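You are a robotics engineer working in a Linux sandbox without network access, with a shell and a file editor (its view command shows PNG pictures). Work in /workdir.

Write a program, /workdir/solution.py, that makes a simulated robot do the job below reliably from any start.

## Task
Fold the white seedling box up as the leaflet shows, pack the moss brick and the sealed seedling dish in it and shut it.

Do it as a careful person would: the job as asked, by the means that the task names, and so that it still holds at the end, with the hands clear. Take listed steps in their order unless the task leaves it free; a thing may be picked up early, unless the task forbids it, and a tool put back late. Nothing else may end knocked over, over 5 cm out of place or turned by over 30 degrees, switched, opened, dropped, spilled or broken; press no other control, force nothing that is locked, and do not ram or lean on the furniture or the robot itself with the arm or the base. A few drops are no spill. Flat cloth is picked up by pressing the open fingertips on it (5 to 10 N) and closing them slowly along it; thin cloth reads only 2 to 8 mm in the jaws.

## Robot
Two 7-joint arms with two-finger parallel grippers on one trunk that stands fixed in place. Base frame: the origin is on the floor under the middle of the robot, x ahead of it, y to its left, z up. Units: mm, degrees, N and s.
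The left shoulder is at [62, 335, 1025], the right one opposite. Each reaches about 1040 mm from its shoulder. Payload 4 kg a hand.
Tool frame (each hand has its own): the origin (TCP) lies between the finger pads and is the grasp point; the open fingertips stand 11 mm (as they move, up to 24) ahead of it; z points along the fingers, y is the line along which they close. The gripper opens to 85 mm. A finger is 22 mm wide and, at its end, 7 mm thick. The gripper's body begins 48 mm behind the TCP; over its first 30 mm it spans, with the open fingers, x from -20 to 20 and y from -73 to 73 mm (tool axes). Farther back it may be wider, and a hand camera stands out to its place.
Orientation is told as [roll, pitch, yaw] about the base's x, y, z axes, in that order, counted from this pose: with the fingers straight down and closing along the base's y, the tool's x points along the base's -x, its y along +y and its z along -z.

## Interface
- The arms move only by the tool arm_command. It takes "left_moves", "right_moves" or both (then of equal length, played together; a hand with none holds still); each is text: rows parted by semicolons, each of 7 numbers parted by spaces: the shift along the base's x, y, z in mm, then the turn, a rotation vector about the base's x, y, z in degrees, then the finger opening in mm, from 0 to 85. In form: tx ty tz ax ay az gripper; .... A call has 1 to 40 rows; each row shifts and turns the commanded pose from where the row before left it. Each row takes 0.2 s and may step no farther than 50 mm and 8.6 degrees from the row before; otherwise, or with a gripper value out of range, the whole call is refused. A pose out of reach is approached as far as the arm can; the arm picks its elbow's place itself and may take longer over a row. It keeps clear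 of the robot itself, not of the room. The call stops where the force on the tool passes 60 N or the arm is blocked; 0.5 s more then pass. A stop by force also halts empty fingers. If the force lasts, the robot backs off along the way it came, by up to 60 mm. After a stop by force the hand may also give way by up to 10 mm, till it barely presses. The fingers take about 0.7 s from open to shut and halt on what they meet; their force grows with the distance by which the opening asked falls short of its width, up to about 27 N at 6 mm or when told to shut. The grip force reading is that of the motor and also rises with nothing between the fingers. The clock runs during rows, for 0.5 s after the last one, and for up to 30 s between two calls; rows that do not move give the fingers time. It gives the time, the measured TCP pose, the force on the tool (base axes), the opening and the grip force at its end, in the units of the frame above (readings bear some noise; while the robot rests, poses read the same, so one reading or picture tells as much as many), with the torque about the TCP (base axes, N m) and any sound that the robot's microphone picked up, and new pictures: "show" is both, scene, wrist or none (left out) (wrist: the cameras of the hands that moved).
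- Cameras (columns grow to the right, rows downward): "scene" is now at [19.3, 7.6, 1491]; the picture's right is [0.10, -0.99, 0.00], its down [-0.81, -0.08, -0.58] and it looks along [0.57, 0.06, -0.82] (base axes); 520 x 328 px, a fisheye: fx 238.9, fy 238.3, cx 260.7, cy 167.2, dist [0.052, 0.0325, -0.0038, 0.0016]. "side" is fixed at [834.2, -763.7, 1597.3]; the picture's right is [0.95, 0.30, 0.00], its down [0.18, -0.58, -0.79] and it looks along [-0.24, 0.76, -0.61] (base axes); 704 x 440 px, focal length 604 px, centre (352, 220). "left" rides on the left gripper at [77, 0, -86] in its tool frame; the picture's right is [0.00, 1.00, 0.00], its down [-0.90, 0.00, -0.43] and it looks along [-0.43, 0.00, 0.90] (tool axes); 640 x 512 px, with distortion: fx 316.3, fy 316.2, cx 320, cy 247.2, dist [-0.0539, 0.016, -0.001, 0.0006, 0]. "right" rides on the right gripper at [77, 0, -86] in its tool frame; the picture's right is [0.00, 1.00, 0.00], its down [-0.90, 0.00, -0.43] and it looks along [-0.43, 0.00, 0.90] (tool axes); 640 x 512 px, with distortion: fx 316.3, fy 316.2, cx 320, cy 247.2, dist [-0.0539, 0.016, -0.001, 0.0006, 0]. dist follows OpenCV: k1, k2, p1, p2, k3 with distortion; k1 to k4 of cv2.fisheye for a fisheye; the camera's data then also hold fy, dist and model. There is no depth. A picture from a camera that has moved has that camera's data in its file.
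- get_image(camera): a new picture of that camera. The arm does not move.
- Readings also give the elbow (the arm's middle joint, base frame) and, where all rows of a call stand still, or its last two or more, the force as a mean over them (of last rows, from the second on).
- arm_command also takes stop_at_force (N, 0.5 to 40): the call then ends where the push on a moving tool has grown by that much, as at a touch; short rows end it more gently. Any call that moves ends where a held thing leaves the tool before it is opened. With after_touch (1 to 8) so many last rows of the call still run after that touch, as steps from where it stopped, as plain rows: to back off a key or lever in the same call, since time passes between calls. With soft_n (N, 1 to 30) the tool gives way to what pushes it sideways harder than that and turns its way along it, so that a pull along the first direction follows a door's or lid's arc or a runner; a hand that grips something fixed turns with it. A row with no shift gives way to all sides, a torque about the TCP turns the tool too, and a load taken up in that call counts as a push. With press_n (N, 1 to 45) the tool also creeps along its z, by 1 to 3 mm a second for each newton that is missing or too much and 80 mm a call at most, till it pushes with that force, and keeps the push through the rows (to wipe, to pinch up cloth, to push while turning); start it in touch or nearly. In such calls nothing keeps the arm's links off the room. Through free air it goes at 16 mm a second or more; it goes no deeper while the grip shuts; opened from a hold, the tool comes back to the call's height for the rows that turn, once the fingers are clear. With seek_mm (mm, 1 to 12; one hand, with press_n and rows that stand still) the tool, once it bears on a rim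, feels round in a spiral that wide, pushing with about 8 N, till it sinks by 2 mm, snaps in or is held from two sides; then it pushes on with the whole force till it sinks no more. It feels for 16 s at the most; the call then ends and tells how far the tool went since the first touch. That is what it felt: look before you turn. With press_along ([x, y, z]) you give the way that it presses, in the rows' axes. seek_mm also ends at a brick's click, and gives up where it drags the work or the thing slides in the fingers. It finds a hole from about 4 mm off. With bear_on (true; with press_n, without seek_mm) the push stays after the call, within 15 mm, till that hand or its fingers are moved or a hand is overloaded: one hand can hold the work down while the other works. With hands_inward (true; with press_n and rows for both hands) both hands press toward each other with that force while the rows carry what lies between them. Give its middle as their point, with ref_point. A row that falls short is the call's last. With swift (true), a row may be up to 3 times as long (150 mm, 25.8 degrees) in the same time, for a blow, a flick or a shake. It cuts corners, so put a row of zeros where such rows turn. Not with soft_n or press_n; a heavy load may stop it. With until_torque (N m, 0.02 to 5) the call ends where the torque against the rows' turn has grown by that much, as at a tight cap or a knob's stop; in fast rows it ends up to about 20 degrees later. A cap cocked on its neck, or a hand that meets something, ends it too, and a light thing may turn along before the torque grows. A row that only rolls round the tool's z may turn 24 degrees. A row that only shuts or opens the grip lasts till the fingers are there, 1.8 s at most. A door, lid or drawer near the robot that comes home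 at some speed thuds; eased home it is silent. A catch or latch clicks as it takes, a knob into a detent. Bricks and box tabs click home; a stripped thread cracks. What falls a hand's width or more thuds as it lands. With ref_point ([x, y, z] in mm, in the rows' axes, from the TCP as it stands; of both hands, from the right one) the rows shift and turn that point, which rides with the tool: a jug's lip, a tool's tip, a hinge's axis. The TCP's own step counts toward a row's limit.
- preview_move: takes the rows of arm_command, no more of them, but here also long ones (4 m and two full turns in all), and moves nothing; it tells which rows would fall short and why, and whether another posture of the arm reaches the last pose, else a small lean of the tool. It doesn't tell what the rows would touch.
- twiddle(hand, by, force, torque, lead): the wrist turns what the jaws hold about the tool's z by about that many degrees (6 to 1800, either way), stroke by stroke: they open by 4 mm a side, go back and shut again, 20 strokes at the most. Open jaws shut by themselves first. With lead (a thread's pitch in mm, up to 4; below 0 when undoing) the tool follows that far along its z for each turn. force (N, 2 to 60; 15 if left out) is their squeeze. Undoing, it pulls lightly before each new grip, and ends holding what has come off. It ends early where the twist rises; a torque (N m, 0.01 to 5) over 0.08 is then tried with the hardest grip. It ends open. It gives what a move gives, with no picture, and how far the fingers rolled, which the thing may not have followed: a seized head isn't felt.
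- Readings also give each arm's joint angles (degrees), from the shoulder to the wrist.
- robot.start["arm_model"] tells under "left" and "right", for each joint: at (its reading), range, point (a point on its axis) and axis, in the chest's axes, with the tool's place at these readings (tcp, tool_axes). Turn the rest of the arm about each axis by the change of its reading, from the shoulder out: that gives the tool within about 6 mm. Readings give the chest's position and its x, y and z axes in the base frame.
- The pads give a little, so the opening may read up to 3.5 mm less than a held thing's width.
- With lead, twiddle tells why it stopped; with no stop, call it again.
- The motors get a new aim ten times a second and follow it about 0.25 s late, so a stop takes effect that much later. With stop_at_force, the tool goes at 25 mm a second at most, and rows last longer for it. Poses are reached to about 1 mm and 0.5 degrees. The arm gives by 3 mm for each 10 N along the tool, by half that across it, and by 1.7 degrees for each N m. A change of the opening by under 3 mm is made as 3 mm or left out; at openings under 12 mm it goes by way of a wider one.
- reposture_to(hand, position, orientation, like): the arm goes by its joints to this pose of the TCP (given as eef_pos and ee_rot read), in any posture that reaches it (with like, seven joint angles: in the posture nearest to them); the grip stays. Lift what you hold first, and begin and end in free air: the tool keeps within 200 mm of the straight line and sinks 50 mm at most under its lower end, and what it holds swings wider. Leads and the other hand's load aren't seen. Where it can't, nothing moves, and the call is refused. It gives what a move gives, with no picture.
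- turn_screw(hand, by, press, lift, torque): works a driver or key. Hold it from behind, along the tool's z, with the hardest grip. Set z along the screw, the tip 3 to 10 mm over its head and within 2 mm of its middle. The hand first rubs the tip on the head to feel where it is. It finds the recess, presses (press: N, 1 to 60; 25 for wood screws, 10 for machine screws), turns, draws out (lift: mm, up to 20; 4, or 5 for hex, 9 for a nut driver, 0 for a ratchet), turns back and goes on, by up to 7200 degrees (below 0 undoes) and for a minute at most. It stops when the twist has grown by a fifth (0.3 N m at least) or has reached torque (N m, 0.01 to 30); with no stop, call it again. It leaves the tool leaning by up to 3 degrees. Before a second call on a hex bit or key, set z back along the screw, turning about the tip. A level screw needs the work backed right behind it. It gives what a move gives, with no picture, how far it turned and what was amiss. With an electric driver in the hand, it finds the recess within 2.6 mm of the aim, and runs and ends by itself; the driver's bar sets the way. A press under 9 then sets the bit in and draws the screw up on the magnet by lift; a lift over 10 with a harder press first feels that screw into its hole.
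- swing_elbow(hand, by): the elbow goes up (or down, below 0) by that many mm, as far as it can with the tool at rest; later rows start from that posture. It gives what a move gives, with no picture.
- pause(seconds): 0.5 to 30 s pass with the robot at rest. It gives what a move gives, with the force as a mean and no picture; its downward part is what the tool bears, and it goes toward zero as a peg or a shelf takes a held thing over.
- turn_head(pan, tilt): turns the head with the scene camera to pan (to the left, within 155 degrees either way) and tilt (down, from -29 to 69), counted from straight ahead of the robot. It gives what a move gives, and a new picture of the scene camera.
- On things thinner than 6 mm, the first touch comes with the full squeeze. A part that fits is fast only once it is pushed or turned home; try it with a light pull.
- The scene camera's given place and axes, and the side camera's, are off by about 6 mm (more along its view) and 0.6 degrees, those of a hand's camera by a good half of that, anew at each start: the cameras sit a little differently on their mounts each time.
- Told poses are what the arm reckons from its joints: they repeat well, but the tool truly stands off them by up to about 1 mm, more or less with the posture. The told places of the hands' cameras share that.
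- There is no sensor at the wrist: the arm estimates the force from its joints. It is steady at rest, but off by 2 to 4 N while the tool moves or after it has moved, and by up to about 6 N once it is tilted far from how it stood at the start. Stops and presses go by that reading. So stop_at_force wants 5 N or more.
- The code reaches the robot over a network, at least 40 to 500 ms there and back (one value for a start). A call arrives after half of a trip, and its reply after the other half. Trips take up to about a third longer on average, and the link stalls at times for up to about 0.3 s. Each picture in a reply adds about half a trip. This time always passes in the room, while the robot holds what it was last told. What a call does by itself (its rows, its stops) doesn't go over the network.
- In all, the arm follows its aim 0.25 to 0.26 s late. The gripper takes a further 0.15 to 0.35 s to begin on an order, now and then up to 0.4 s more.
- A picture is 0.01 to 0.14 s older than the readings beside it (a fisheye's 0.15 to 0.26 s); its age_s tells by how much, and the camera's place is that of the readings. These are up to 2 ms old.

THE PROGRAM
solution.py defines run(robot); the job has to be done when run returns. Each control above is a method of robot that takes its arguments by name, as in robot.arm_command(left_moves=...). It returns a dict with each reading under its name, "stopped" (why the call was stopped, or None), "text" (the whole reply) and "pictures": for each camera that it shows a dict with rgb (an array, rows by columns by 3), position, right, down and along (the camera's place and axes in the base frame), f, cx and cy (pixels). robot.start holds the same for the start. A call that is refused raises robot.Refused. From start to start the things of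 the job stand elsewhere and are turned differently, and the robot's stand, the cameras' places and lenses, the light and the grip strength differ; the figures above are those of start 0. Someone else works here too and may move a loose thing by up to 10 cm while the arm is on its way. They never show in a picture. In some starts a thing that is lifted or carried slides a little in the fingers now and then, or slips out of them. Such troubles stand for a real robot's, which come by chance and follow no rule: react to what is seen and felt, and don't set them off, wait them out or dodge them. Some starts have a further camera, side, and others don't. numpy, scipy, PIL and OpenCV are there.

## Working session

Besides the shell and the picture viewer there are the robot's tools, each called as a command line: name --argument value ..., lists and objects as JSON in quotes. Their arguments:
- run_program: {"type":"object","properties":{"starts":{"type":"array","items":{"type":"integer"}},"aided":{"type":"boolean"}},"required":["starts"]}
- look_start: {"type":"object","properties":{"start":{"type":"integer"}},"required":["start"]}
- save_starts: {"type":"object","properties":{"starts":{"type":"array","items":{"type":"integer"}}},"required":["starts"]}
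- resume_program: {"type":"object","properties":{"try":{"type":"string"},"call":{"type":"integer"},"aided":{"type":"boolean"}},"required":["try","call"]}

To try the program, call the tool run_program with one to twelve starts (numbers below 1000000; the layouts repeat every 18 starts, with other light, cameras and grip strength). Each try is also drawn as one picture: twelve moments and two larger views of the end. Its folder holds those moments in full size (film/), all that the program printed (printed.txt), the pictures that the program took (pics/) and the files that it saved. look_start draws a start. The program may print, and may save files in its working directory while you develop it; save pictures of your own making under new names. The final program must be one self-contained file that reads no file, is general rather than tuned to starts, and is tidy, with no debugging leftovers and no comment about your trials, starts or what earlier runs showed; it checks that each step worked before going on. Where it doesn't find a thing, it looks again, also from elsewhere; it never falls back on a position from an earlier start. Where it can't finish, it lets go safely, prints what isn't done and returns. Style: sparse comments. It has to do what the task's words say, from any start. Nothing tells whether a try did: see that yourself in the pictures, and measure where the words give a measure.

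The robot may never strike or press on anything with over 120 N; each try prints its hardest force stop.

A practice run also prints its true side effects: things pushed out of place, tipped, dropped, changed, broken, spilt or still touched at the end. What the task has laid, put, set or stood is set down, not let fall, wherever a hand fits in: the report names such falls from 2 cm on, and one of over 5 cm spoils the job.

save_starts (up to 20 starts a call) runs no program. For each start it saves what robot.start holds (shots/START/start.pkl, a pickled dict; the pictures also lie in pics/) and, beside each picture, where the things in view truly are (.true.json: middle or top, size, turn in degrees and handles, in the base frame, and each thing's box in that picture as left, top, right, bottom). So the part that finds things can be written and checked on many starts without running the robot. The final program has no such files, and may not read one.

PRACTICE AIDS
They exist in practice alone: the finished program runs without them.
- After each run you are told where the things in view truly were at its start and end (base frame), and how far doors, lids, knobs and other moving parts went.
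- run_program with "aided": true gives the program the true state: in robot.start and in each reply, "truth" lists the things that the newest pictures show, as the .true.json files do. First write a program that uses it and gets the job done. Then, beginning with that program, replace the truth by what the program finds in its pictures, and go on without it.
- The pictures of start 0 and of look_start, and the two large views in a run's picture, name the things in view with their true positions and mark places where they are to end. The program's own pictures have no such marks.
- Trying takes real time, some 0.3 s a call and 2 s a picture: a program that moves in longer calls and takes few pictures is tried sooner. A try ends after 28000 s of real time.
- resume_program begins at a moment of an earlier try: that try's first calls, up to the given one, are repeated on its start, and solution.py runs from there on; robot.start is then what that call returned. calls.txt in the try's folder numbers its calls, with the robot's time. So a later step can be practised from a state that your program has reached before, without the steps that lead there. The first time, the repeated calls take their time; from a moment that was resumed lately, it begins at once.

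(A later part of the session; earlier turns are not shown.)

```bash
cd /workdir; cat src/d_vision.py src/d_wbench.py
```

```text
# ---------------------------------------------------------------- pictures

CELL = 4
MAP_X, MAP_Y = np.meshgrid(np.arange(100, 1040, CELL), np.arange(-760, 760, CELL), indexing='ij')
MAP = np.dstack([MAP_X, MAP_Y, np.full(MAP_X.shape, TABLE)])


def blur(image, sigma):
    return cv2.GaussianBlur(image, (0, 0), sigma)


def sample(image, pixels):
    flat = np.float32(pixels).reshape(-1, 2)
    grid = np.pad(flat, ((0, -len(flat) % 1000 or 1000), (0, 0))).reshape(-1, 1000, 2)
    values = cv2.remap(image, grid, None, cv2.INTER_LINEAR, borderMode=cv2.BORDER_REPLICATE)
    return values.reshape(-1, *image.shape[2:])[:len(flat)].reshape(*pixels.shape[:-1], *image.shape[2:])


def steps(white, sigma):
    """The direction and relative height of the steps up in an image."""
    smooth = np.log(blur(white, sigma))
    return np.dstack(np.gradient(smooth)[::-1]) * np.float32(2.5 * sigma)


class View:
    """A picture and its camera. `spheres` (x, y, z, radius) stand for the arms, which hide what is behind them."""

    def __init__(self, name, picture, spheres, mount=np.zeros(6)):
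        self.name, self.picture = name, picture
        self.rgb = picture['rgb'].astype(np.float32)
        self.white = np.maximum(self.rgb @ np.float32([-0.3, 0.4, 0.9]), 0) + 15
        self.remount(mount)
        self.spheres = spheres[np.linalg.norm(spheres[:, :3] - self.eye, axis=1) > spheres[:, 3] + 5]
        self.slopes = {}

    def remount(self, mount):
        """Correct the told camera by a shift and a turn in its own axes."""
        told = np.array([self.picture[key] for key in ('right', 'down', 'along')])
        self.eye, self.axes = self.picture['position'] + mount[:3] @ told, turned(mount[3:]) @ told

    def pixels(self, points):
        c, k = self.picture, self.picture['dist']
        x, y, z = np.moveaxis((points - self.eye) @ self.axes.T, -1, 0)
        if c['model'] == 'fisheye':
            r = np.hypot(x, y) + 1e-9
            t = np.arctan2(r, z)
            scale = t * np.polyval([*k[3::-1], 1], t * t) / r
            a, b = x * scale, y * scale
        else:
            x, y = x / np.maximum(z, 1), y / np.maximum(z, 1)
            r2 = np.minimum(x * x + y * y, 4)
            scale = np.polyval([k[4], k[1], k[0], 1], r2) + 2 * k[2] * y + 2 * k[3] * x
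            a, b = x * scale + k[3] * r2, y * scale + k[2] * r2
        return np.stack([c['cx'] + c['f'] * a, c['cy'] + c['fy'] * b], -1)

    def inside(self, pixels):
        return np.all((pixels > 5) & (pixels < np.array(self.white.shape[::-1]) - 6), -1)

    def shows(self, points):
        ray, centres = points - self.eye, self.spheres[:, :3] - self.eye
        length = np.linalg.norm(ray, axis=-1, keepdims=True)
        along = (ray / length) @ centres.T
        foot = np.clip(along, 0, length)
        gap = (centres ** 2).sum(1) - 2 * foot * along + foot ** 2
        return self.inside(self.pixels(points)) & np.all(gap > self.spheres[:, 3] ** 2, -1)

    def scale(self, point):
        """Pixels to a millimetre at this point."""
        return self.picture['f'] / np.linalg.norm(point - self.eye, axis=-1)

    def support(self, pixels, outward, sigma):
        """From 0 to 1: how clearly the picture turns darker there in this direction."""
        sigma = max(1, round(sigma))
        if sigma not in self.slopes:
            self.slopes[sigma] = steps(self.white, sigma)
        slope = sample(self.slopes[sigma], pixels)
        across = -(slope * outward).sum(-1)
        along = np.abs(slope[..., 0] * outward[..., 1] - slope[..., 1] * outward[..., 0])
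        return np.tanh(np.maximum(across - along, 0) / 0.25) * self.inside(pixels)

    def edge_near(self, pixels, outward, reach):
        """The nearest step from white to darker along each direction, and whether there is one."""
        offsets = np.arange(-reach - 2, reach + 2.1, 0.5)
        along = outward[:, None, None, ::-1] * [1, -1] * np.array([-2, -1, 0, 1, 2])[:, None]
        line = sample(self.white, (pixels[:, None] + offsets[:, None] * outward[:, None])[:, :, None] + along).mean(2)
        drop = -ndimage.gaussian_filter1d(line, 1.6, order=1, mode='nearest') * 6 / line.max(1, keepdims=True)
        peak = (drop >= np.roll(drop, 1, 1)) & (drop >= np.roll(drop, -1, 1)) & (np.abs(offsets) <= reach)
        merit = np.where(peak, np.minimum(drop, 0.3) * (1 - 0.5 * np.abs(offsets) / reach), 0)
        rows, best = np.arange(len(pixels)), merit.argmax(1).clip(1, len(offsets) - 2)
        before, top, after = (drop[rows, best + d] for d in (-1, 0, 1))
        shift = offsets[best] + 0.25 * (before - after) / np.minimum(before - 2 * top + after, -1e-6)
        return pixels + shift[:, None] * outward, merit[rows, best] > 0.045


# ---------------------------------------------------------------- fitting the box

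Edges = namedtuple('Edges', 'panel local points pixels outward')


def card_along(frames, eye, points):
    """For each point and panel, where the ray to the point meets the panel: 1 is at the point."""
    R, t = frames
    start, way = np.einsum('kji,kj->ki', R, eye - t), np.einsum('kji,nj->nki', R, points - eye)
    share = -start[:, 2] / np.where(way[..., 2] == 0, 1e-9, way[..., 2])
    hit = start + share[..., None] * way
    hit[..., 2] = 1
    return np.where((np.einsum('nki,kei->nke', hit, HALF_PLANES) < 0.7).all(2) & (share > 0), share, np.inf)


def edges_in(view, box, names=NAMES):
    """The edge points of these panels at which the picture should turn from white to darker."""
    R, t = frames = box.frames()
    chosen = np.isin(EDGE_PANEL, [NAMES.index(name) for name in names])
    k, local, normal, across = (column[chosen] for column in (EDGE_PANEL, EDGE_POINT, EDGE_NORMAL, EDGE_ACROSS))
    face = np.sign(((view.eye - t) * R[:, :, 2]).sum(1))
    fold = across >= 0
    local = local + CARD / 2 * (face[k, None] * Z + 0.7 * fold[:, None] * normal)
    points, out = np.einsum('nij,nj->ni', R[k], local) + t[k], np.einsum('nij,nj->ni', R[k], normal)
    sight, scale = unit(view.eye - points), view.scale(points)
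    tangent = np.cross(out, R[k, :, 2])
    beyond = np.cross(tangent, sight)
    beyond = unit(beyond * np.sign((beyond * out).sum(1, keepdims=True) + 1e-9))

    own = np.arange(len(NAMES)) == k[:, None]
    hidden = (~own & (card_along(frames, view.eye, points) < 1 - 3 * scale[:, None] / view.picture['f'])).any(1)
    alone = np.isinf(card_along(frames, view.eye, points + 3 * beyond)).all(1)
    cut_shows = ~fold & (CARD * (sight * out).sum(1) * scale > 0.9)
    convex = (face[k] < 0) & ((R[k, :, 2] * R[across, :, 2]).sum(1) < 0.6)
    shaded = (face[across] < 0) & (R[k, 2, 2] < R[across, 2, 2] - 0.6)
    usable = np.where(fold, convex & (alone | shaded), alone | cut_shows | (across == -2))
    usable &= ~hidden & view.shows(points) & (np.linalg.norm(np.cross(tangent, sight), axis=1) > 0.4)

    pixels = view.pixels(points)
    run = unit(view.pixels(points + tangent) - pixels + 1e-9)
    outward = run[:, ::-1] * [1, -1]
    outward *= np.sign(((view.pixels(points + beyond) - pixels) * outward).sum(1, keepdims=True))
    return Edges(*(column[usable] for column in (k, local, points, pixels, outward)))


def middle(box):
    return np.r_[box.place[:2], TABLE] + spin(box.place[2]) @ (150 * Y if box.tipped else 0 * Y)


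def search_place(views, box, reach=14):
    """The place nearby at which the box's edges are best seen."""
    line, centre = np.linspace(-reach, reach, 15 if reach < 20 else 27), middle(box)
    shifts, turns = np.stack(np.meshgrid(line, line, [0]), -1).reshape(-1, 3), line / 2
    merit = -2 * ((shifts ** 2).sum(1) + 4 * turns[:, None] ** 2) / reach ** 2
    for view in views:
        edges = edges_in(view, box)
        points, outward = edges.points[::2], edges.outward[::2]
        for row, turn in zip(merit, turns):
            moved = (points - centre) @ spin(turn).T + centre + shifts[:, None]
            row += view.support(view.pixels(moved), outward, 0.7 * (line[1] - line[0]) * view.scale(centre)).sum(1)
    i, j = np.unravel_index(merit.argmax(), merit.shape)
    origin = centre + shifts[j] + spin(turns[i]) @ (np.r_[box.place[:2], TABLE] - centre)
    box = box.but([*origin[:2], box.place[2] + turns[i]])
    return search_place(views, box) if reach > 14 else box


def search_angle(views, box, name, low, high):
    """The angle of one fold at which the panels that it swings are best seen."""
    names = family(name)
    if name == 'back' and box.tipped:
        names = [other for other in NAMES if other not in names]
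    angles = np.arange(max(low, 0), high + 1, 1 if name in ('back', 'lid') else 2.5)
    merit = -np.minimum(np.abs(angles - box.angle[name]) / 15, 1.5)
    for i, angle in enumerate(angles):
        for view in views:
            edges = edges_in(view, box.but(angle={name: angle}), names)
            merit[i] += (view.support(edges.pixels, edges.outward, 1.4 * view.scale(middle(box))) - 0.35).sum()
    return box.but(angle={name: angles[merit.argmax()]})


def least_squares(residuals, x):
    """A few robust Gauss-Newton steps. `residuals` gives the misses of measurements and of priors."""
    for _ in range(4):
        misses, priors = residuals(x)
        now = np.r_[misses, priors]
        J = np.array([(np.concatenate(residuals(x + 0.01 * d)) - now) / 0.01 for d in np.eye(len(x))]).T
        weight = np.r_[1 / (1 + misses ** 2), np.ones(len(priors))]
        x = x - np.linalg.solve(J.T @ (J * weight[:, None]), J.T @ (weight * now))
    return x


def refine(views, box, mounts=None, reaches=(4, 2.5)):
    """Fit the place and the folds to the edges found nearby; with `mounts`, the cameras' mounts instead of the folds."""
    hinges = [] if mounts else HINGES
    first = np.r_[box.place, [box.angle[name] for name in hinges]]
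    slack = np.r_[10, 10, 5, [0.3 if box.angle[name] < 6 else 2 for name in hinges]]
    x = first
    if mounts:
        x = np.r_[first, np.ravel(list(mounts.values())), np.zeros(3 * len(views))]
        first = np.r_[first, np.zeros(len(x) - 3)]
        slack = np.r_[slack, np.ravel([MOUNT_SLACK[name] for name in mounts]), np.full(3 * len(views), 0.15)]

    def unpack(x):
        if mounts:
            mounts.update(zip(mounts, x[3:].reshape(-1, 3)[:2 * len(mounts)].reshape(-1, 6)))
            for view, sway in zip(views, x[-3 * len(views):].reshape(-1, 3)):
                view.remount(mounts[view.name] + np.r_[sway, 0, 0, 0])
        return box.but(x[:3], zip(hinges, x[3:]))

    def residuals(x):
        R, t = unpack(x).frames()
        misses = [((view.pixels(np.einsum('nij,nj->ni', R[e.panel], e.local) + t[e.panel]) - seen) * e.outward).sum(1)[found]
                  / max(1, 0.8 * view.scale(middle(box))) for view, e, seen, found in matches]
        return np.concatenate(misses), (x - first) / slack

    for reach in reaches:
        matches, now = [], unpack(x)
        for view in views:
            edges = edges_in(view, now)
            matches.append((view, edges, *view.edge_near(edges.pixels, edges.outward, max(2, reach * view.scale(middle(box))))))
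        x = least_squares(residuals, x)
    return unpack(x)


MOUNT_SLACK = {'scene': [2, 2, 3, 0.2, 0.2, 0.2], **dict.fromkeys(SIDE, [1, 1, 1.5, 0.1, 0.1, 0.1])}


def evidence(views, box):
    """For each panel, how many of its edge points should show, and how many do."""
    due, seen = np.zeros((2, len(NAMES)))
    for view in views:
        edges = edges_in(view, box)
        found = view.edge_near(edges.pixels, edges.outward, max(1.5, 1.5 * view.scale(middle(box))))[1]
        due += np.bincount(edges.panel, minlength=len(NAMES))
        seen += np.bincount(edges.panel[found], minlength=len(NAMES))
    return due, seen


def confirmed(views, box, share=0.6):
    due, seen = evidence(views, box)
    return seen.sum() > share * due.sum() + 10


def search_map(view, box):
    """The place anywhere on the table at which the box's outline is best seen, and how well."""
    slope = steps(sample(view.white, view.pixels(MAP)), 1.3)[..., ::-1] * np.float32(view.shows(MAP))[..., None]
    size = np.linalg.norm(slope, axis=2, keepdims=True) + 1e-6
    slope *= np.tanh(size / 0.2) / size
    unhidden, best, half = copy.copy(view), (-np.inf,), 80
    unhidden.spheres = view.spheres[:0]
    for yaw in range(-180, 180, 3):
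        edges = edges_in(unhidden, box.but([*box.place[:2], yaw]))
        ray = edges.points - view.eye
        feet = view.eye + ray * (TABLE - view.eye[2]) / ray[:, 2:]
        outward = unit(np.stack([((view.pixels(feet + d) - edges.pixels) * edges.outward).sum(1) for d in (X, Y)], 1))
        cells = np.round((feet[:, :2] - box.place[:2]) / CELL).astype(int).clip(-half, half) + half
        kernel = np.zeros((2 * half + 1, 2 * half + 1, 2), np.float32)
        np.add.at(kernel, tuple(cells.T), -outward / len(feet))
        merit = sum(cv2.filter2D(slope[..., k], -1, kernel[..., k], borderType=cv2.BORDER_CONSTANT) for k in (0, 1))
        i = np.unravel_index(merit.argmax(), merit.shape)
        best = max(best, (merit[i], MAP_X[i], MAP_Y[i], yaw))
    return box.but(best[1:]), best[0]


# ---------------------------------------------------------------- the table and what is on it

def item_contrasts(item, mean, u, v):
    """How far each part of the item's top differs, as it should, from its neighbour. 1 is clearly."""
    if item is BRICK:
        band = mean((np.abs(u) < 22) & (np.abs(v) < 24))
        for s in (-1, 1):
            beside = mean((np.abs(u) < 22) & (np.abs(s * v - 29) < 5))
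            end = mean((np.abs(s * u - 30) < 7.5) & (np.abs(v) < 24))
            around = mean((np.abs(s * u - 36) < 13) & (np.abs(v) < 35) & ((s * u > 37.5) | (np.abs(v) > 24)))
            yield from ((band - beside) @ [3, 0, 0], (band - end) @ [3, 0, 0], (end - around) @ [0, 4, 1])
    else:
        r, sector = np.hypot(u, v), (np.degrees(np.arctan2(v, u)) // 45) % 8
        for k in range(8):
            change = mean((sector == k) & (r > 13) & (r < 25)) - mean((sector == k) & (r > 26) & (r < 36))
            yield change @ [5, 1.5, 0] + np.abs(change[..., 2])


def item_merits(view, item, grid, cell, yaws):
    """Mean and least contrast for each yaw and cell; nan where the view does not show it."""
    shown = np.float32(view.shows(grid))[..., None]
    tint = np.log(sample(view.rgb, view.pixels(grid)) + 8) @ np.float32([[-1, 0, 0.3], [1, 1, 0.5], [0, -1, 0.2]])
    layers = np.dstack([tint * shown, shown])
    x, y = np.meshgrid(*[np.arange(-56, 57, cell)] * 2, indexing='ij')

    def mean(mask):
        sums = cv2.filter2D(layers, -1, np.float32(mask / mask.sum()), borderType=cv2.BORDER_CONSTANT)
        return np.where(sums[..., 3:] > 0.6, sums[..., :3] / np.maximum(sums[..., 3:], 0.6), np.nan)

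    contrasts = np.array([list(item_contrasts(item, mean, c * x + s * y, c * y - s * x)) for c, s in map(cs, yaws)])
    contrasts = 1.5 * np.tanh(contrasts / 1.5)
    return contrasts.mean(1), contrasts.min(1)


def search_item(views, item, centre, reach, cell, yaws=range(0, 180, 12), floor=0, avoid=()):
    """Place, yaw and least contrast of what looks most like the item within `reach` of `centre`."""
    yaws = yaws if item is BRICK else [0]
    line = np.arange(-((reach + 56) // cell), (reach + 56) // cell + 1) * cell
    height = TABLE + floor + ITEM_HEIGHT - (0 if item is BRICK else 3)
    grid = np.dstack([*np.meshgrid(centre[0] + line, centre[1] + line, indexing='ij'), np.full((len(line),) * 2, height)])
    merits = np.array([item_merits(view, item, grid, cell, yaws) for view in views])
    mean, least = np.nansum(merits, 0) / (np.isfinite(merits).sum(0) + 0.5 * (len(views) > 1) + 1e-6)
    away = np.linalg.norm(grid[..., :2] - centre[:2], axis=2)
    merit = np.where(away <= reach, mean + 0.5 * least - away / 2000, -np.inf)
    for spot in avoid:
        merit[:, np.linalg.norm(grid[..., :2] - spot[:2], axis=2) < 35] = -np.inf
    k, i, j = np.unravel_index(merit.argmax(), merit.shape)
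    return np.array([*grid[i, j, :2], yaws[k]]), least[k, i, j]


def item_gap(xy, spots):
    """How far these points are from the nearest of the items."""
    gap = np.full(xy.shape[:-1], 999.0)
    for item, spot in spots.items():
        local = np.abs((xy - spot[:2]) @ spin(spot[2])[:2, :2])
        core, radius = (np.array([item.length, item.width]) / 2 - 4, 4) if item is BRICK else (0, item.width / 2)
        gap = np.minimum(gap, np.linalg.norm(np.maximum(local - core, 0), axis=-1) - radius)
    return gap


def to_cells(xy):
    return (xy - MAP[0, 0, :2]) / CELL


def footprint(box):
    mask = np.zeros(MAP_X.shape, np.uint8)
    for panel, R, t in zip(PANELS.values(), *box.frames()):
        corners = np.array(panel.corners) @ R[:2, :2].T + t[:2]
        cv2.fillConvexPoly(mask, np.int32(to_cells(corners)[:, ::-1].round()), 1)
    return mask > 0


def best_run(values):
    """Start and end of the stretch with the greatest sum."""
    total = np.r_[0, np.cumsum(values)]
    end = (total - np.minimum.accumulate(total)).argmax()
    return total[:end + 1].argmin(), end


class Bench:
    """The table's edges and what stands on it. Its bare top is where views from different places agree."""

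    def __init__(self, views, box, spots):
        shown = np.float32([view.shows(MAP) for view in views])
        logs = np.array([np.log(sample(blur(view.rgb, 1), view.pixels(MAP)) + 10) for view in views])
        agreement, slopes = self.agreement(logs.mean(3), shown)
        card = ndimage.binary_dilation(footprint(box), iterations=2)
        grain = np.angle(np.sum(np.exp(4j * np.arctan2(slopes[..., 1], slopes[..., 0])) * (agreement > 0.5) * ~card), deg=True) / 4
        merit = np.where(card, 0.05, agreement - 0.3)
        _, self.normals, self.offsets = max((self.rectangle(merit, grain + turn) for turn in range(-8, 9, 2)), key=lambda found: found[0])
        outside = MAP[..., :2] @ self.normals.T - self.offsets
        bands = [(np.abs(outside[..., k] - 60) < 40) & (np.delete(outside, k, 2).max(2) < 0) & ~card for k in range(4)]
        brinks = self.normals[:, 0] < [0.3 if np.sum(agreement[band] - 0.14) <= 0 else -0.3 for band in bands]
        for k in np.flatnonzero(brinks):
            self.sharpen(k, logs, shown * ~card)
        outside = MAP[..., :2] @ self.normals.T - self.offsets
        bare = (agreement > 0.6) & (outside.max(2) < 0) & ~card
        tints = np.diff(logs, axis=3)
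        odd = [np.linalg.norm(tint - np.median(tint[bare & (seen > 0)], 0), axis=2) > 0.12 for tint, seen in zip(tints, shown)]
        odd = ((odd * shown).sum(0) > 0.65 * shown.sum(0)) & (agreement < 0.7) & (outside.max(2) < -4)
        raised = ndimage.binary_opening((agreement < 0.2) & (outside.max(2) < -20), np.ones((5, 5)))
        to_items = item_gap(MAP[..., :2], spots)
        things = ndimage.binary_opening((odd | raised) & ~card & (to_items > 22), np.ones((3, 3)))
        known = (outside[..., ~brinks] < 0).all(2) | (to_items < 35)
        self.room = np.float32(CELL * ndimage.distance_transform_edt(known & ~things))

    def sharpen(self, k, logs, shown):
        """Move one edge onto the line nearby at which all views change colour."""
        normal, along = self.normals[k].copy(), self.normals[(k + 1) % 4]
        ends = -self.offsets[(k + 3) % 4], self.offsets[(k + 1) % 4]
        centre = normal * self.offsets[k] + along * np.mean(ends)
        run = np.arange(ends[0], ends[1], CELL) - np.mean(ends)
        shifts, best = np.arange(-35, 36, 2), -np.inf
        for turn in np.arange(-4, 4.1, 0.5):
            n, t = spin(turn)[:2, :2] @ normal, spin(turn)[:2, :2] @ along
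            cells = to_cells(centre + shifts[:, None, None] * n + run[:, None] * t)[..., ::-1]
            change = np.array([sample(log, cells + 0.7 * n[::-1]) - sample(log, cells - 0.7 * n[::-1]) for log in logs])
            weight = np.array([sample(seen, cells) for seen in shown])
            merit = (np.minimum(np.linalg.norm(change, axis=3), 0.25) * weight).sum((0, 2)) / (weight.sum((0, 2)) + 1)
            if merit.max() > best:
                best, self.normals[k], self.offsets[k] = merit.max(), n, centre @ n + shifts[merit.argmax()]

    @staticmethod
    def agreement(greys, shown):
        slopes = np.array([np.dstack(np.gradient(blur(grey, 0.7) - blur(grey, 2))) for grey in greys])
        power = (slopes ** 2).sum(3)
        slopes *= (shown / np.sqrt(power + 0.3 * np.array([blur(p, 1.5) for p in power]) + 1e-8))[..., None]
        own = (slopes ** 2).sum((0, 3))
        shared = blur((slopes.sum(0) ** 2).sum(2) - own, 1.5)
        return shared / (blur(own * np.maximum(shown.sum(0) - 1, 0), 1.5) + 0.5), slopes.sum(0)

    @staticmethod
    def rectangle(merit, angle):
        """The most merit that a rectangle at this angle holds, and its normals and offsets."""
        axes = spin(angle)[:2, :2].T
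        bins = np.round(MAP[..., :2] @ axes.T / CELL).astype(int).reshape(-1, 2)
        low = bins.min(0)
        turned_map = np.zeros(bins.max(0) - low + 1)
        np.add.at(turned_map, tuple((bins - low).T), merit.ravel())
        peak = np.unravel_index(blur(turned_map, 12).argmax(), turned_map.shape)
        across = (max(0, peak[1] - 20), peak[1] + 20)
        for _ in range(3):
            along = best_run(turned_map[:, slice(*across)].sum(1))
            across = best_run(turned_map[slice(*along)].sum(0))
        start, end = (np.array([along, across]).T + low - 0.5) * CELL
        return turned_map[slice(*along), slice(*across)].sum(), np.vstack([axes, -axes]), np.r_[end, -start]

    def inset(self, xy):
        """How far these points are inside the table's edges."""
        return (self.offsets - xy @ self.normals.T).min(-1)

    def clearance(self, xy):
        """How far these points are from the other things on the table."""
        return sample(self.room, to_cells(xy)[..., ::-1])
```

```bash
cd /workdir; cat src/d_xeyes.py src/e_plan.py src/g_job.py
```

```text
# ---------------------------------------------------------------- keeping track

CALIBRATION_TOUR = (-70, 420), (20, 320), (110, 320)  # the camera's azimuth and distance
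SHORT_TOUR = (-20, 340), (110, 340)


def shifted_by(before, after):
    """The farthest that a corner of the tray has gone."""
    return np.linalg.norm(middle(after) - middle(before)) + 1.9 * abs(wrap(after.place[2] - before.place[2]))


class Eyes:
    """Knows where the box and the items are."""

    def __init__(self, arms):
        self.arms, self.robot = arms, arms.robot
        self.mounts = {name: np.zeros(6) for name in MOUNT_SLACK}
        self.box, self.bench = Box((500, 0, -90)), None
        self.spots, self.packed = {}, set()

    def view(self, name):
        picture = self.robot.get_image(camera=name)['pictures'][name]
        return View(name, picture, self.arms.spheres(), self.mounts[name])

    def head_views(self):
        """With the hands out of the way: ahead, then to either side."""
        self.arms.park(*SIDE)
        for pan in (0, -40, 40):
            picture = self.robot.turn_head(pan=pan, tilt=55)['pictures']['scene']
            yield View('scene', picture, self.arms.spheres(), self.mounts['scene'])

    def spot_box(self):
        ways = (False, True) if self.box.angle['back'] > 15 and self.box.angle['lid'] < 60 else (False,)
        for view in self.head_views():
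            box, merit = max((search_map(view, Box(self.box.place, self.box.angle, tipped)) for tipped in ways),
                             key=lambda found: found[1])
            if merit > 0.4:
                return view, box
        raise Trouble('the box is not to be seen')

    def tour(self, target, stops):
        views = []
        for h in SIDE:
            for azimuth, distance in stops:
                self.arms.travel({h: self.arms.viewpoint(h, target, SIDE[h] * azimuth, distance)}, 200)
                views.append(self.view(h))
            self.arms.park(h)
        return views

    def survey(self):
        """Find the flat blank, calibrate the cameras on it, and map the table."""
        head, box = self.spot_box()
        views = [head, *self.tour(middle(box) + spin(box.place[2]) @ (40 * Y), CALIBRATION_TOUR)]
        mounts = dict(self.mounts)
        box = refine(views, search_place(views[1:], box, 24), mounts, (14, 14, 8, 4, 2))
        if not all(confirmed([view], box, 0.7) for view in views):
            raise Trouble('the box has been moved')
        self.box, self.mounts, self.spots = box, mounts, {}
        for item, seen_in in ((BRICK, views[:1]), (DISH, views)):
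            self.spots[item] = search_item(seen_in, item, np.array([550, -100]), 600, 4, avoid=self.spots.values())[0]
        self.bench = Bench(views, box, self.spots)

    def fit(self, views, box, ranges, reach=14):
        box = search_place(views, box, reach)
        for name, (low, high) in ranges.items():
            box = search_angle(views, box, name, low, high)
        box = refine(views, box)
        if not confirmed(views, box):
            raise Trouble('the box is not as expected')
        self.box = box

    def look(self, hands, expected, reach=14):
        """Measure the box anew. `expected` has the angles that some folds should have by now."""
        ranges = {name: (min(angle, self.box.angle[name]) - 12, angle + 12) for name, angle in expected.items()}
        self.box = self.box.but(angle=expected)
        self.fit([self.view(h) for h in hands], self.box, ranges, reach)

    def relocate(self):
        _, box = self.spot_box()
        self.fit(self.tour(middle(box), SHORT_TOUR), box, dict.fromkeys(HINGES, (0, 105)))

    def loose(self):
        return {item: spot for item, spot in self.spots.items() if item not in self.packed}

    def search(self, views, item, reach, cell):
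        spot, others = self.spots[item], [spot for other, spot in self.spots.items() if other is not item]
        floor = CARD * (self.box.outside_tray(spot[:2]) < 0)
        spot, _ = search_item(views, item, spot, reach, cell, floor=floor, avoid=others)
        return search_item(views, item, spot, 2 * cell, 1.5, spot[2] + np.arange(-8, 9, 2), floor)

    def find(self, item, h):
        """Measure an item from the hand above it. If it is gone, look for it from several places."""
        spot, contrast = self.search([self.view(h)], item, 24, 3)
        if contrast > 0.25:
            self.spots[item] = spot
            return spot
        views = [next(self.head_views()), *self.tour(np.r_[self.spots[item][:2], TABLE], SHORT_TOUR)]
        for reach in (170, 600):
            spot, contrast = self.search(views, item, reach, 4)
            if contrast > 0.1:
                self.spots[item] = spot
                break
        raise Trouble('the %s was not where it had been' % item.name)


# ---------------------------------------------------------------- where on the table to work

# For each step, the farthest poses of hands a and b: u, v, z, azimuth, lean toward u, lean toward v.
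REACH = {
    'sides': [((135, 0, 60, 0, 0, 0), (-35, 0, 7, 180, -22, 0)), ((60, 0, 30, 0, 20, 0), (-35, 0, 90, 180, -22, 0)),
              ((125, -97, 18, 0, 10, 0), (-40, 0, 7, 180, -25, 0)), ((60, 90, 10, 0, 10, 0), (-40, 0, 7, 180, -25, 0))],
    'front': [((0, -150, 0, 90, 0, 0), (0, 5, 90, 90, 0, 30)), ((0, -175, 15, 90, 0, -20), (0, 5, 7, 90, 0, 30)),
              ((0, -60, 60, 90, 0, -20), (0, 5, 7, 90, 0, 30))],
    'roll': [((110, 10, 25, 0, 15, 0), (-74, 64, 90, 90, 0, 12)), ((25, -160, 30, 0, 8, -18), (-40, 64, 35, 90, 0, 12)),
             ((25, -35, 40, 0, 8, 15), (-40, 64, 35, 90, 0, 12)), ((45, -61, 17, 0, 22, 0), (-40, -60, 44, 90, -20, 0))],
    'back': [((0, -80, 30, 90, 0, -20), (0, 103, 90, 90, 0, 36)), ((0, 96, 133, 90, 0, -20), (0, 103, 7, 90, 0, 36))],
    'wings': [((125, 180, 60, 0, 0, 0), (-35, 180, 90, 180, -25, 0)), ((60, 180, 10, 0, 10, 0), (-35, 180, 7, 180, -25, 0))],
    'flap': [((32, 155, 7, 0, 30, 0), (-18, 275, 60, 90, 0, 0)), ((32, 155, 90, 0, 30, 0), (-18, 230, 20, 90, 0, 12))],
    'shut': [((86, -40, 26, 270, 0, -25), (-45, 220, 130, 90, 0, 6)), ((86, -35, 26, 270, 0, -25), (-45, -20, 120, 90, 0, 6)),
             ((44, -35, 55, 0, 6, -15), (0, 67, 32, 90, 0, 12))],
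}
BOTH_WAYS = 'sides', 'wings'

# The steps of a stage; then, on the +u side, points that need the table, that like it, that need room,
# and points from which the items should be a hand's width away.
Stage = namedtuple('Stage', 'steps props rests sweep aloof', defaults=[()])
TRAY = Stage(('sides', 'front', 'roll'), [(65, -60), (65, 60), (20, -110)], [(135, 0), (0, -155), (60, -110)],
             [(150, 0), (138, 97), (138, -97), (0, -185)])
LID_FOLDS = Stage(('back', 'wings', 'flap'), [(46, 0), (50, 75), (50, 190)], [(122, 180), (0, 268)],
                  [(142, 180), (18, 325), (0, -95)])
CLOSING = Stage(('shut',), [(75, -50), (65, 55)], [(86, -66), (86, 66)], [(118, -45), (50, 100), (85, 150), (60, 210)],
                [(65, -40), (65, 40), (90, 120), (90, 190), (30, 200)])


def laid_out(places, points):
    """The table positions of points given in the frames of these places."""
    (c, s), (u, v) = cs(places[:, 2:]), np.array(points, float).T
    return np.stack([places[:, :1] + c * u - s * v, places[:, 1:2] + s * u + c * v], -1)


def mirrored(points):
    return [(s * u, v) for u, v in points for s in (-1, 1)]


class Grasp:
    """Where the two fingertips go that slide the box: on the blank's middle, the tray's floor or the lid."""

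    R = tool(35, 19)

    def __init__(self, box):
        self.flat = box.height() < 20
        self.centre, self.apart = ((0, 54), 55) if self.flat else ((0, 180 * box.tipped), 46)

    def stroke(self, start, goal, shares):
        """The places of the box, and of the line between the fingertips, on the way."""
        first, last = laid_out(np.array([start, goal]), [self.centre])[:, 0]
        turn = goal[2] - start[2]
        centres = np.c_[first + np.outer(shares, last - first), start[2] + turn * shares]
        places = np.c_[laid_out(centres, [np.negative(self.centre)])[:, 0], centres[:, 2]]
        return places, np.c_[centres[:, :2], -90 + turn * (shares - 0.5)] if self.flat else centres


class Planner:
    def __init__(self, arms, eyes):
        self.arms, self.eyes = arms, eyes

    def effort(self, pairs, a, places):
        """How hard these poses are for the two arms at each place."""
        w, worst = Frame((0, 0, 0), a), 0
        turns = Rotation.from_rotvec(np.outer(places[:, 2], Z), degrees=True).as_matrix()
        for pair in pairs:
            strain, limbs = 0, []
            for h, spec in zip((w.a, w.b), pair):
                p, R, _ = w(*spec[:3], tool(*spec[3:]))
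                p, R = turns @ p + places * [1, 1, 0], turns @ R
                wrist, elbow, _, _ = self.arms.linkage[h].posture(p, R)
                strain = strain + self.arms.linkage[h].strain(p, R)
                limbs.append(np.concatenate([np.linspace((p + 2 * wrist) / 3, wrist, 2), np.linspace(wrist, elbow, 5)[1:4]]))
            gap = np.linalg.norm(limbs[0][:, None] - limbs[1], axis=-1).min((0, 1))
            worst = np.maximum(worst, strain + excess(-gap, -150, 35))
        return worst

    def role(self, step):
        """The hand that had better be `a` in this step."""
        return min(SIDE, key=lambda a: self.effort(REACH[step], a, self.eyes.box.place[None])[0])

    def outline(self):
        """Points along the low edges of the box, in its own frame."""
        points = self.eyes.box.but((0, 0, 0)).points()
        return points[points[:, 2] < TABLE + 30, :2]

    def crowding(self, places, points):
        xy = laid_out(places, points)
        gap = np.minimum(self.eyes.bench.clearance(xy), item_gap(xy, self.eyes.loose()) + 4)
        return excess(-gap.min(1), -24, 16) + excess(-gap, -5, 3).sum(1)

    def overhang(self, places, points, margin, scale):
        return excess(-self.eyes.bench.inset(laid_out(places, points)).min(1), -margin, scale)

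    def cost(self, stage, places):
        cost = self.overhang(places, mirrored(stage.props), 22, 18)
        cost += np.minimum(self.overhang(places, mirrored(stage.rests), 15, 50), 0.5)
        held = cost < max(6, cost.min() + 1)
        cost[~held] += 1000
        cost[held] += self.crowding(places[held], np.vstack([mirrored(stage.sweep), self.outline()]))
        if stage.aloof:
            cost[held] += excess(-item_gap(laid_out(places[held], mirrored(stage.aloof)), self.eyes.loose()).min(1), -75, 30)
        for step in stage.steps:
            efforts = [self.effort(REACH[step], a, places[held]) for a in SIDE]
            cost[held] += np.max(efforts, 0) if step in BOTH_WAYS else np.min(efforts, 0)
        return cost

    def strokes(self, grasp, start, goal):
        """The way in short strokes, and its worst moment."""
        count = int(max(abs(goal[2] - start[2]) / 65, np.hypot(*(goal - start)[:2]) / 130)) + 1
        stops = grasp.stroke(start, goal, np.linspace(0, 1, count + 1))[0]
        ways = [grasp.stroke(*ends, np.linspace(0, 1, 12)) for ends in zip(stops, stops[1:])]
        places, lines = np.concatenate(ways, 1)
        tips = (grasp.apart, 0, 0, 35, 19, 0), (-grasp.apart, 0, 0, 145, -19, 0)
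        crowding = self.crowding(places, self.outline())
        trouble = (np.maximum(crowding - crowding[0], 0) + self.overhang(lines, mirrored([(grasp.apart, 0)]), 18, 10)
                   + self.overhang(places, [(0, 50)], 50, 20) + 0.5 * self.effort([tips], 'right', lines))
        return list(stops[1:]), trouble.max()

    def plan(self, stage):
        """The places to slide the box to, one after the other; none if it lies well enough."""
        start, grasp = self.eyes.box.place, Grasp(self.eyes.box)
        grid = np.mgrid[280:620:10, -340:340:10, -140:-30:5].reshape(3, -1).T.astype(float)
        cost = self.cost(stage, grid)
        now = self.cost(stage, start[None])[0]
        cost += np.hypot(*(grid - start)[:, :2].T) / 600 + np.abs(wrap(grid[:, 2] - start[2])) / 200
        best = (now - 0.3, [])
        for k in np.argsort(cost)[:400:8]:
            turn = wrap(grid[k, 2] - start[2])
            for goal in [np.r_[grid[k, :2], start[2] + t] for t in (turn, turn - 360 * np.sign(turn)) if abs(t) < 250]:
                if cost[k] < best[0]:
                    way, trouble = self.strokes(grasp, start, goal)
                    best = min(best, (cost[k] + trouble + 0.1 * len(way), way), key=lambda option: option[0])
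        return best[1]


# ---------------------------------------------------------------- the job

Step = namedtuple('Step', 'what stage action argument')
ATTEMPTS, SETBACKS = 4, 4


class Job:
    def __init__(self, robot):
        self.arms = Arms(robot)
        self.eyes = Eyes(self.arms)
        self.planner, self.folder, self.packer = (kind(self.arms, self.eyes) for kind in (Planner, Folder, Packer))

    def remaining(self):
        """The steps that the box and the items, as last seen, still need."""
        box, angle, folder, role = self.eyes.box, self.eyes.box.angle, self.folder, self.planner.role
        if not box.locked():
            for h in SIDE:
                if angle[h + ' side'] < 45:
                    yield Step('fold up the %s side' % h, TRAY, folder.fold_side, h)
            for h in SIDE:
                if min(angle[h + ' front ear'], angle[h + ' back ear']) < 78:
                    yield Step('fold in the %s ears' % h, TRAY, folder.fold_ears, h)
            if angle['front'] < 18:
                yield Step('raise the front wall', TRAY, folder.raise_front, role('front'))
            yield Step('lock the front wall', TRAY, folder.roll_front, role('roll'))
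        on_lid = [Step('fold in the %s wing' % h, LID_FOLDS, folder.fold_wing, h) for h in SIDE if angle[h + ' wing'] < 82]
        if angle['flap'] < 30:
            on_lid.append(Step('fold in the flap', LID_FOLDS, folder.fold_flap, role('flap')))
        if angle['back'] < 22 or on_lid and not box.tipped:
            yield Step('raise the back wall', LID_FOLDS, folder.raise_back, role('back'))
        yield from on_lid
        if box.tipped:
            yield Step('set the tray down', None, folder.set_tray_down, role('back'))
        for item in (BRICK, DISH):
            if item not in self.eyes.packed:
                yield Step('pack the ' + item.name, CLOSING, self.packer.pack, item)
        if angle['back'] + angle['lid'] < 172:
            yield Step('shut the lid', CLOSING, folder.shut_lid, role('shut'))

    def arrange(self, stage):
        """Slide the box to where the arms and the table suit this stage."""
        for _ in range(12):
            way, box = self.planner.plan(stage), self.eyes.box
            if not way:
                return
            (self.folder.drag if box.locked() and not box.tipped else self.folder.slide)(way[0])

    def withdraw(self):
        """Let go, rise straight off the work and park."""
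        for h in SIDE:
            self.arms.anchor(h)
            opening = min(85, self.arms.width(h) + 14)
            self.arms.grip(h, opening)
            rises = [self.arms.shifted(h, rise * Z) for rise in (20, max(20, TABLE + 200 - self.arms.aim[h].p[2]))]
            self.arms.free(h, *map(self.arms.linkage[h].within_reach, rises))
        self.arms.park(*SIDE)

    def work(self, attempts):
        """Do step after step, until all is done or one has been tried too often."""
        arranged = None
        while step := next(self.remaining(), None):
            if step.stage not in (None, arranged):
                arranged = step.stage
                self.arrange(arranged)
                continue
            attempts[step.what] += 1
            if attempts[step.what] > ATTEMPTS:
                return
            self.note(step)
            step.action(step.argument)

    def run(self):
        attempts = Counter()
        for setback in range(SETBACKS):
            try:
                if setback:
                    self.withdraw()
                if self.eyes.bench is None:
                    self.eyes.survey()
                elif setback:
                    self.eyes.relocate()
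                self.work(attempts)
                break
            except (Trouble, self.arms.robot.Refused) as trouble:
                print('Setback:', trouble)
        try:
            self.withdraw()
        except (Trouble, self.arms.robot.Refused) as trouble:
            print('The hands are not clear:', trouble)
        left = [step.what for step in self.remaining()]
        print('Not done: ' + ', '.join(left) if left else 'The box is folded, packed and shut.')
```

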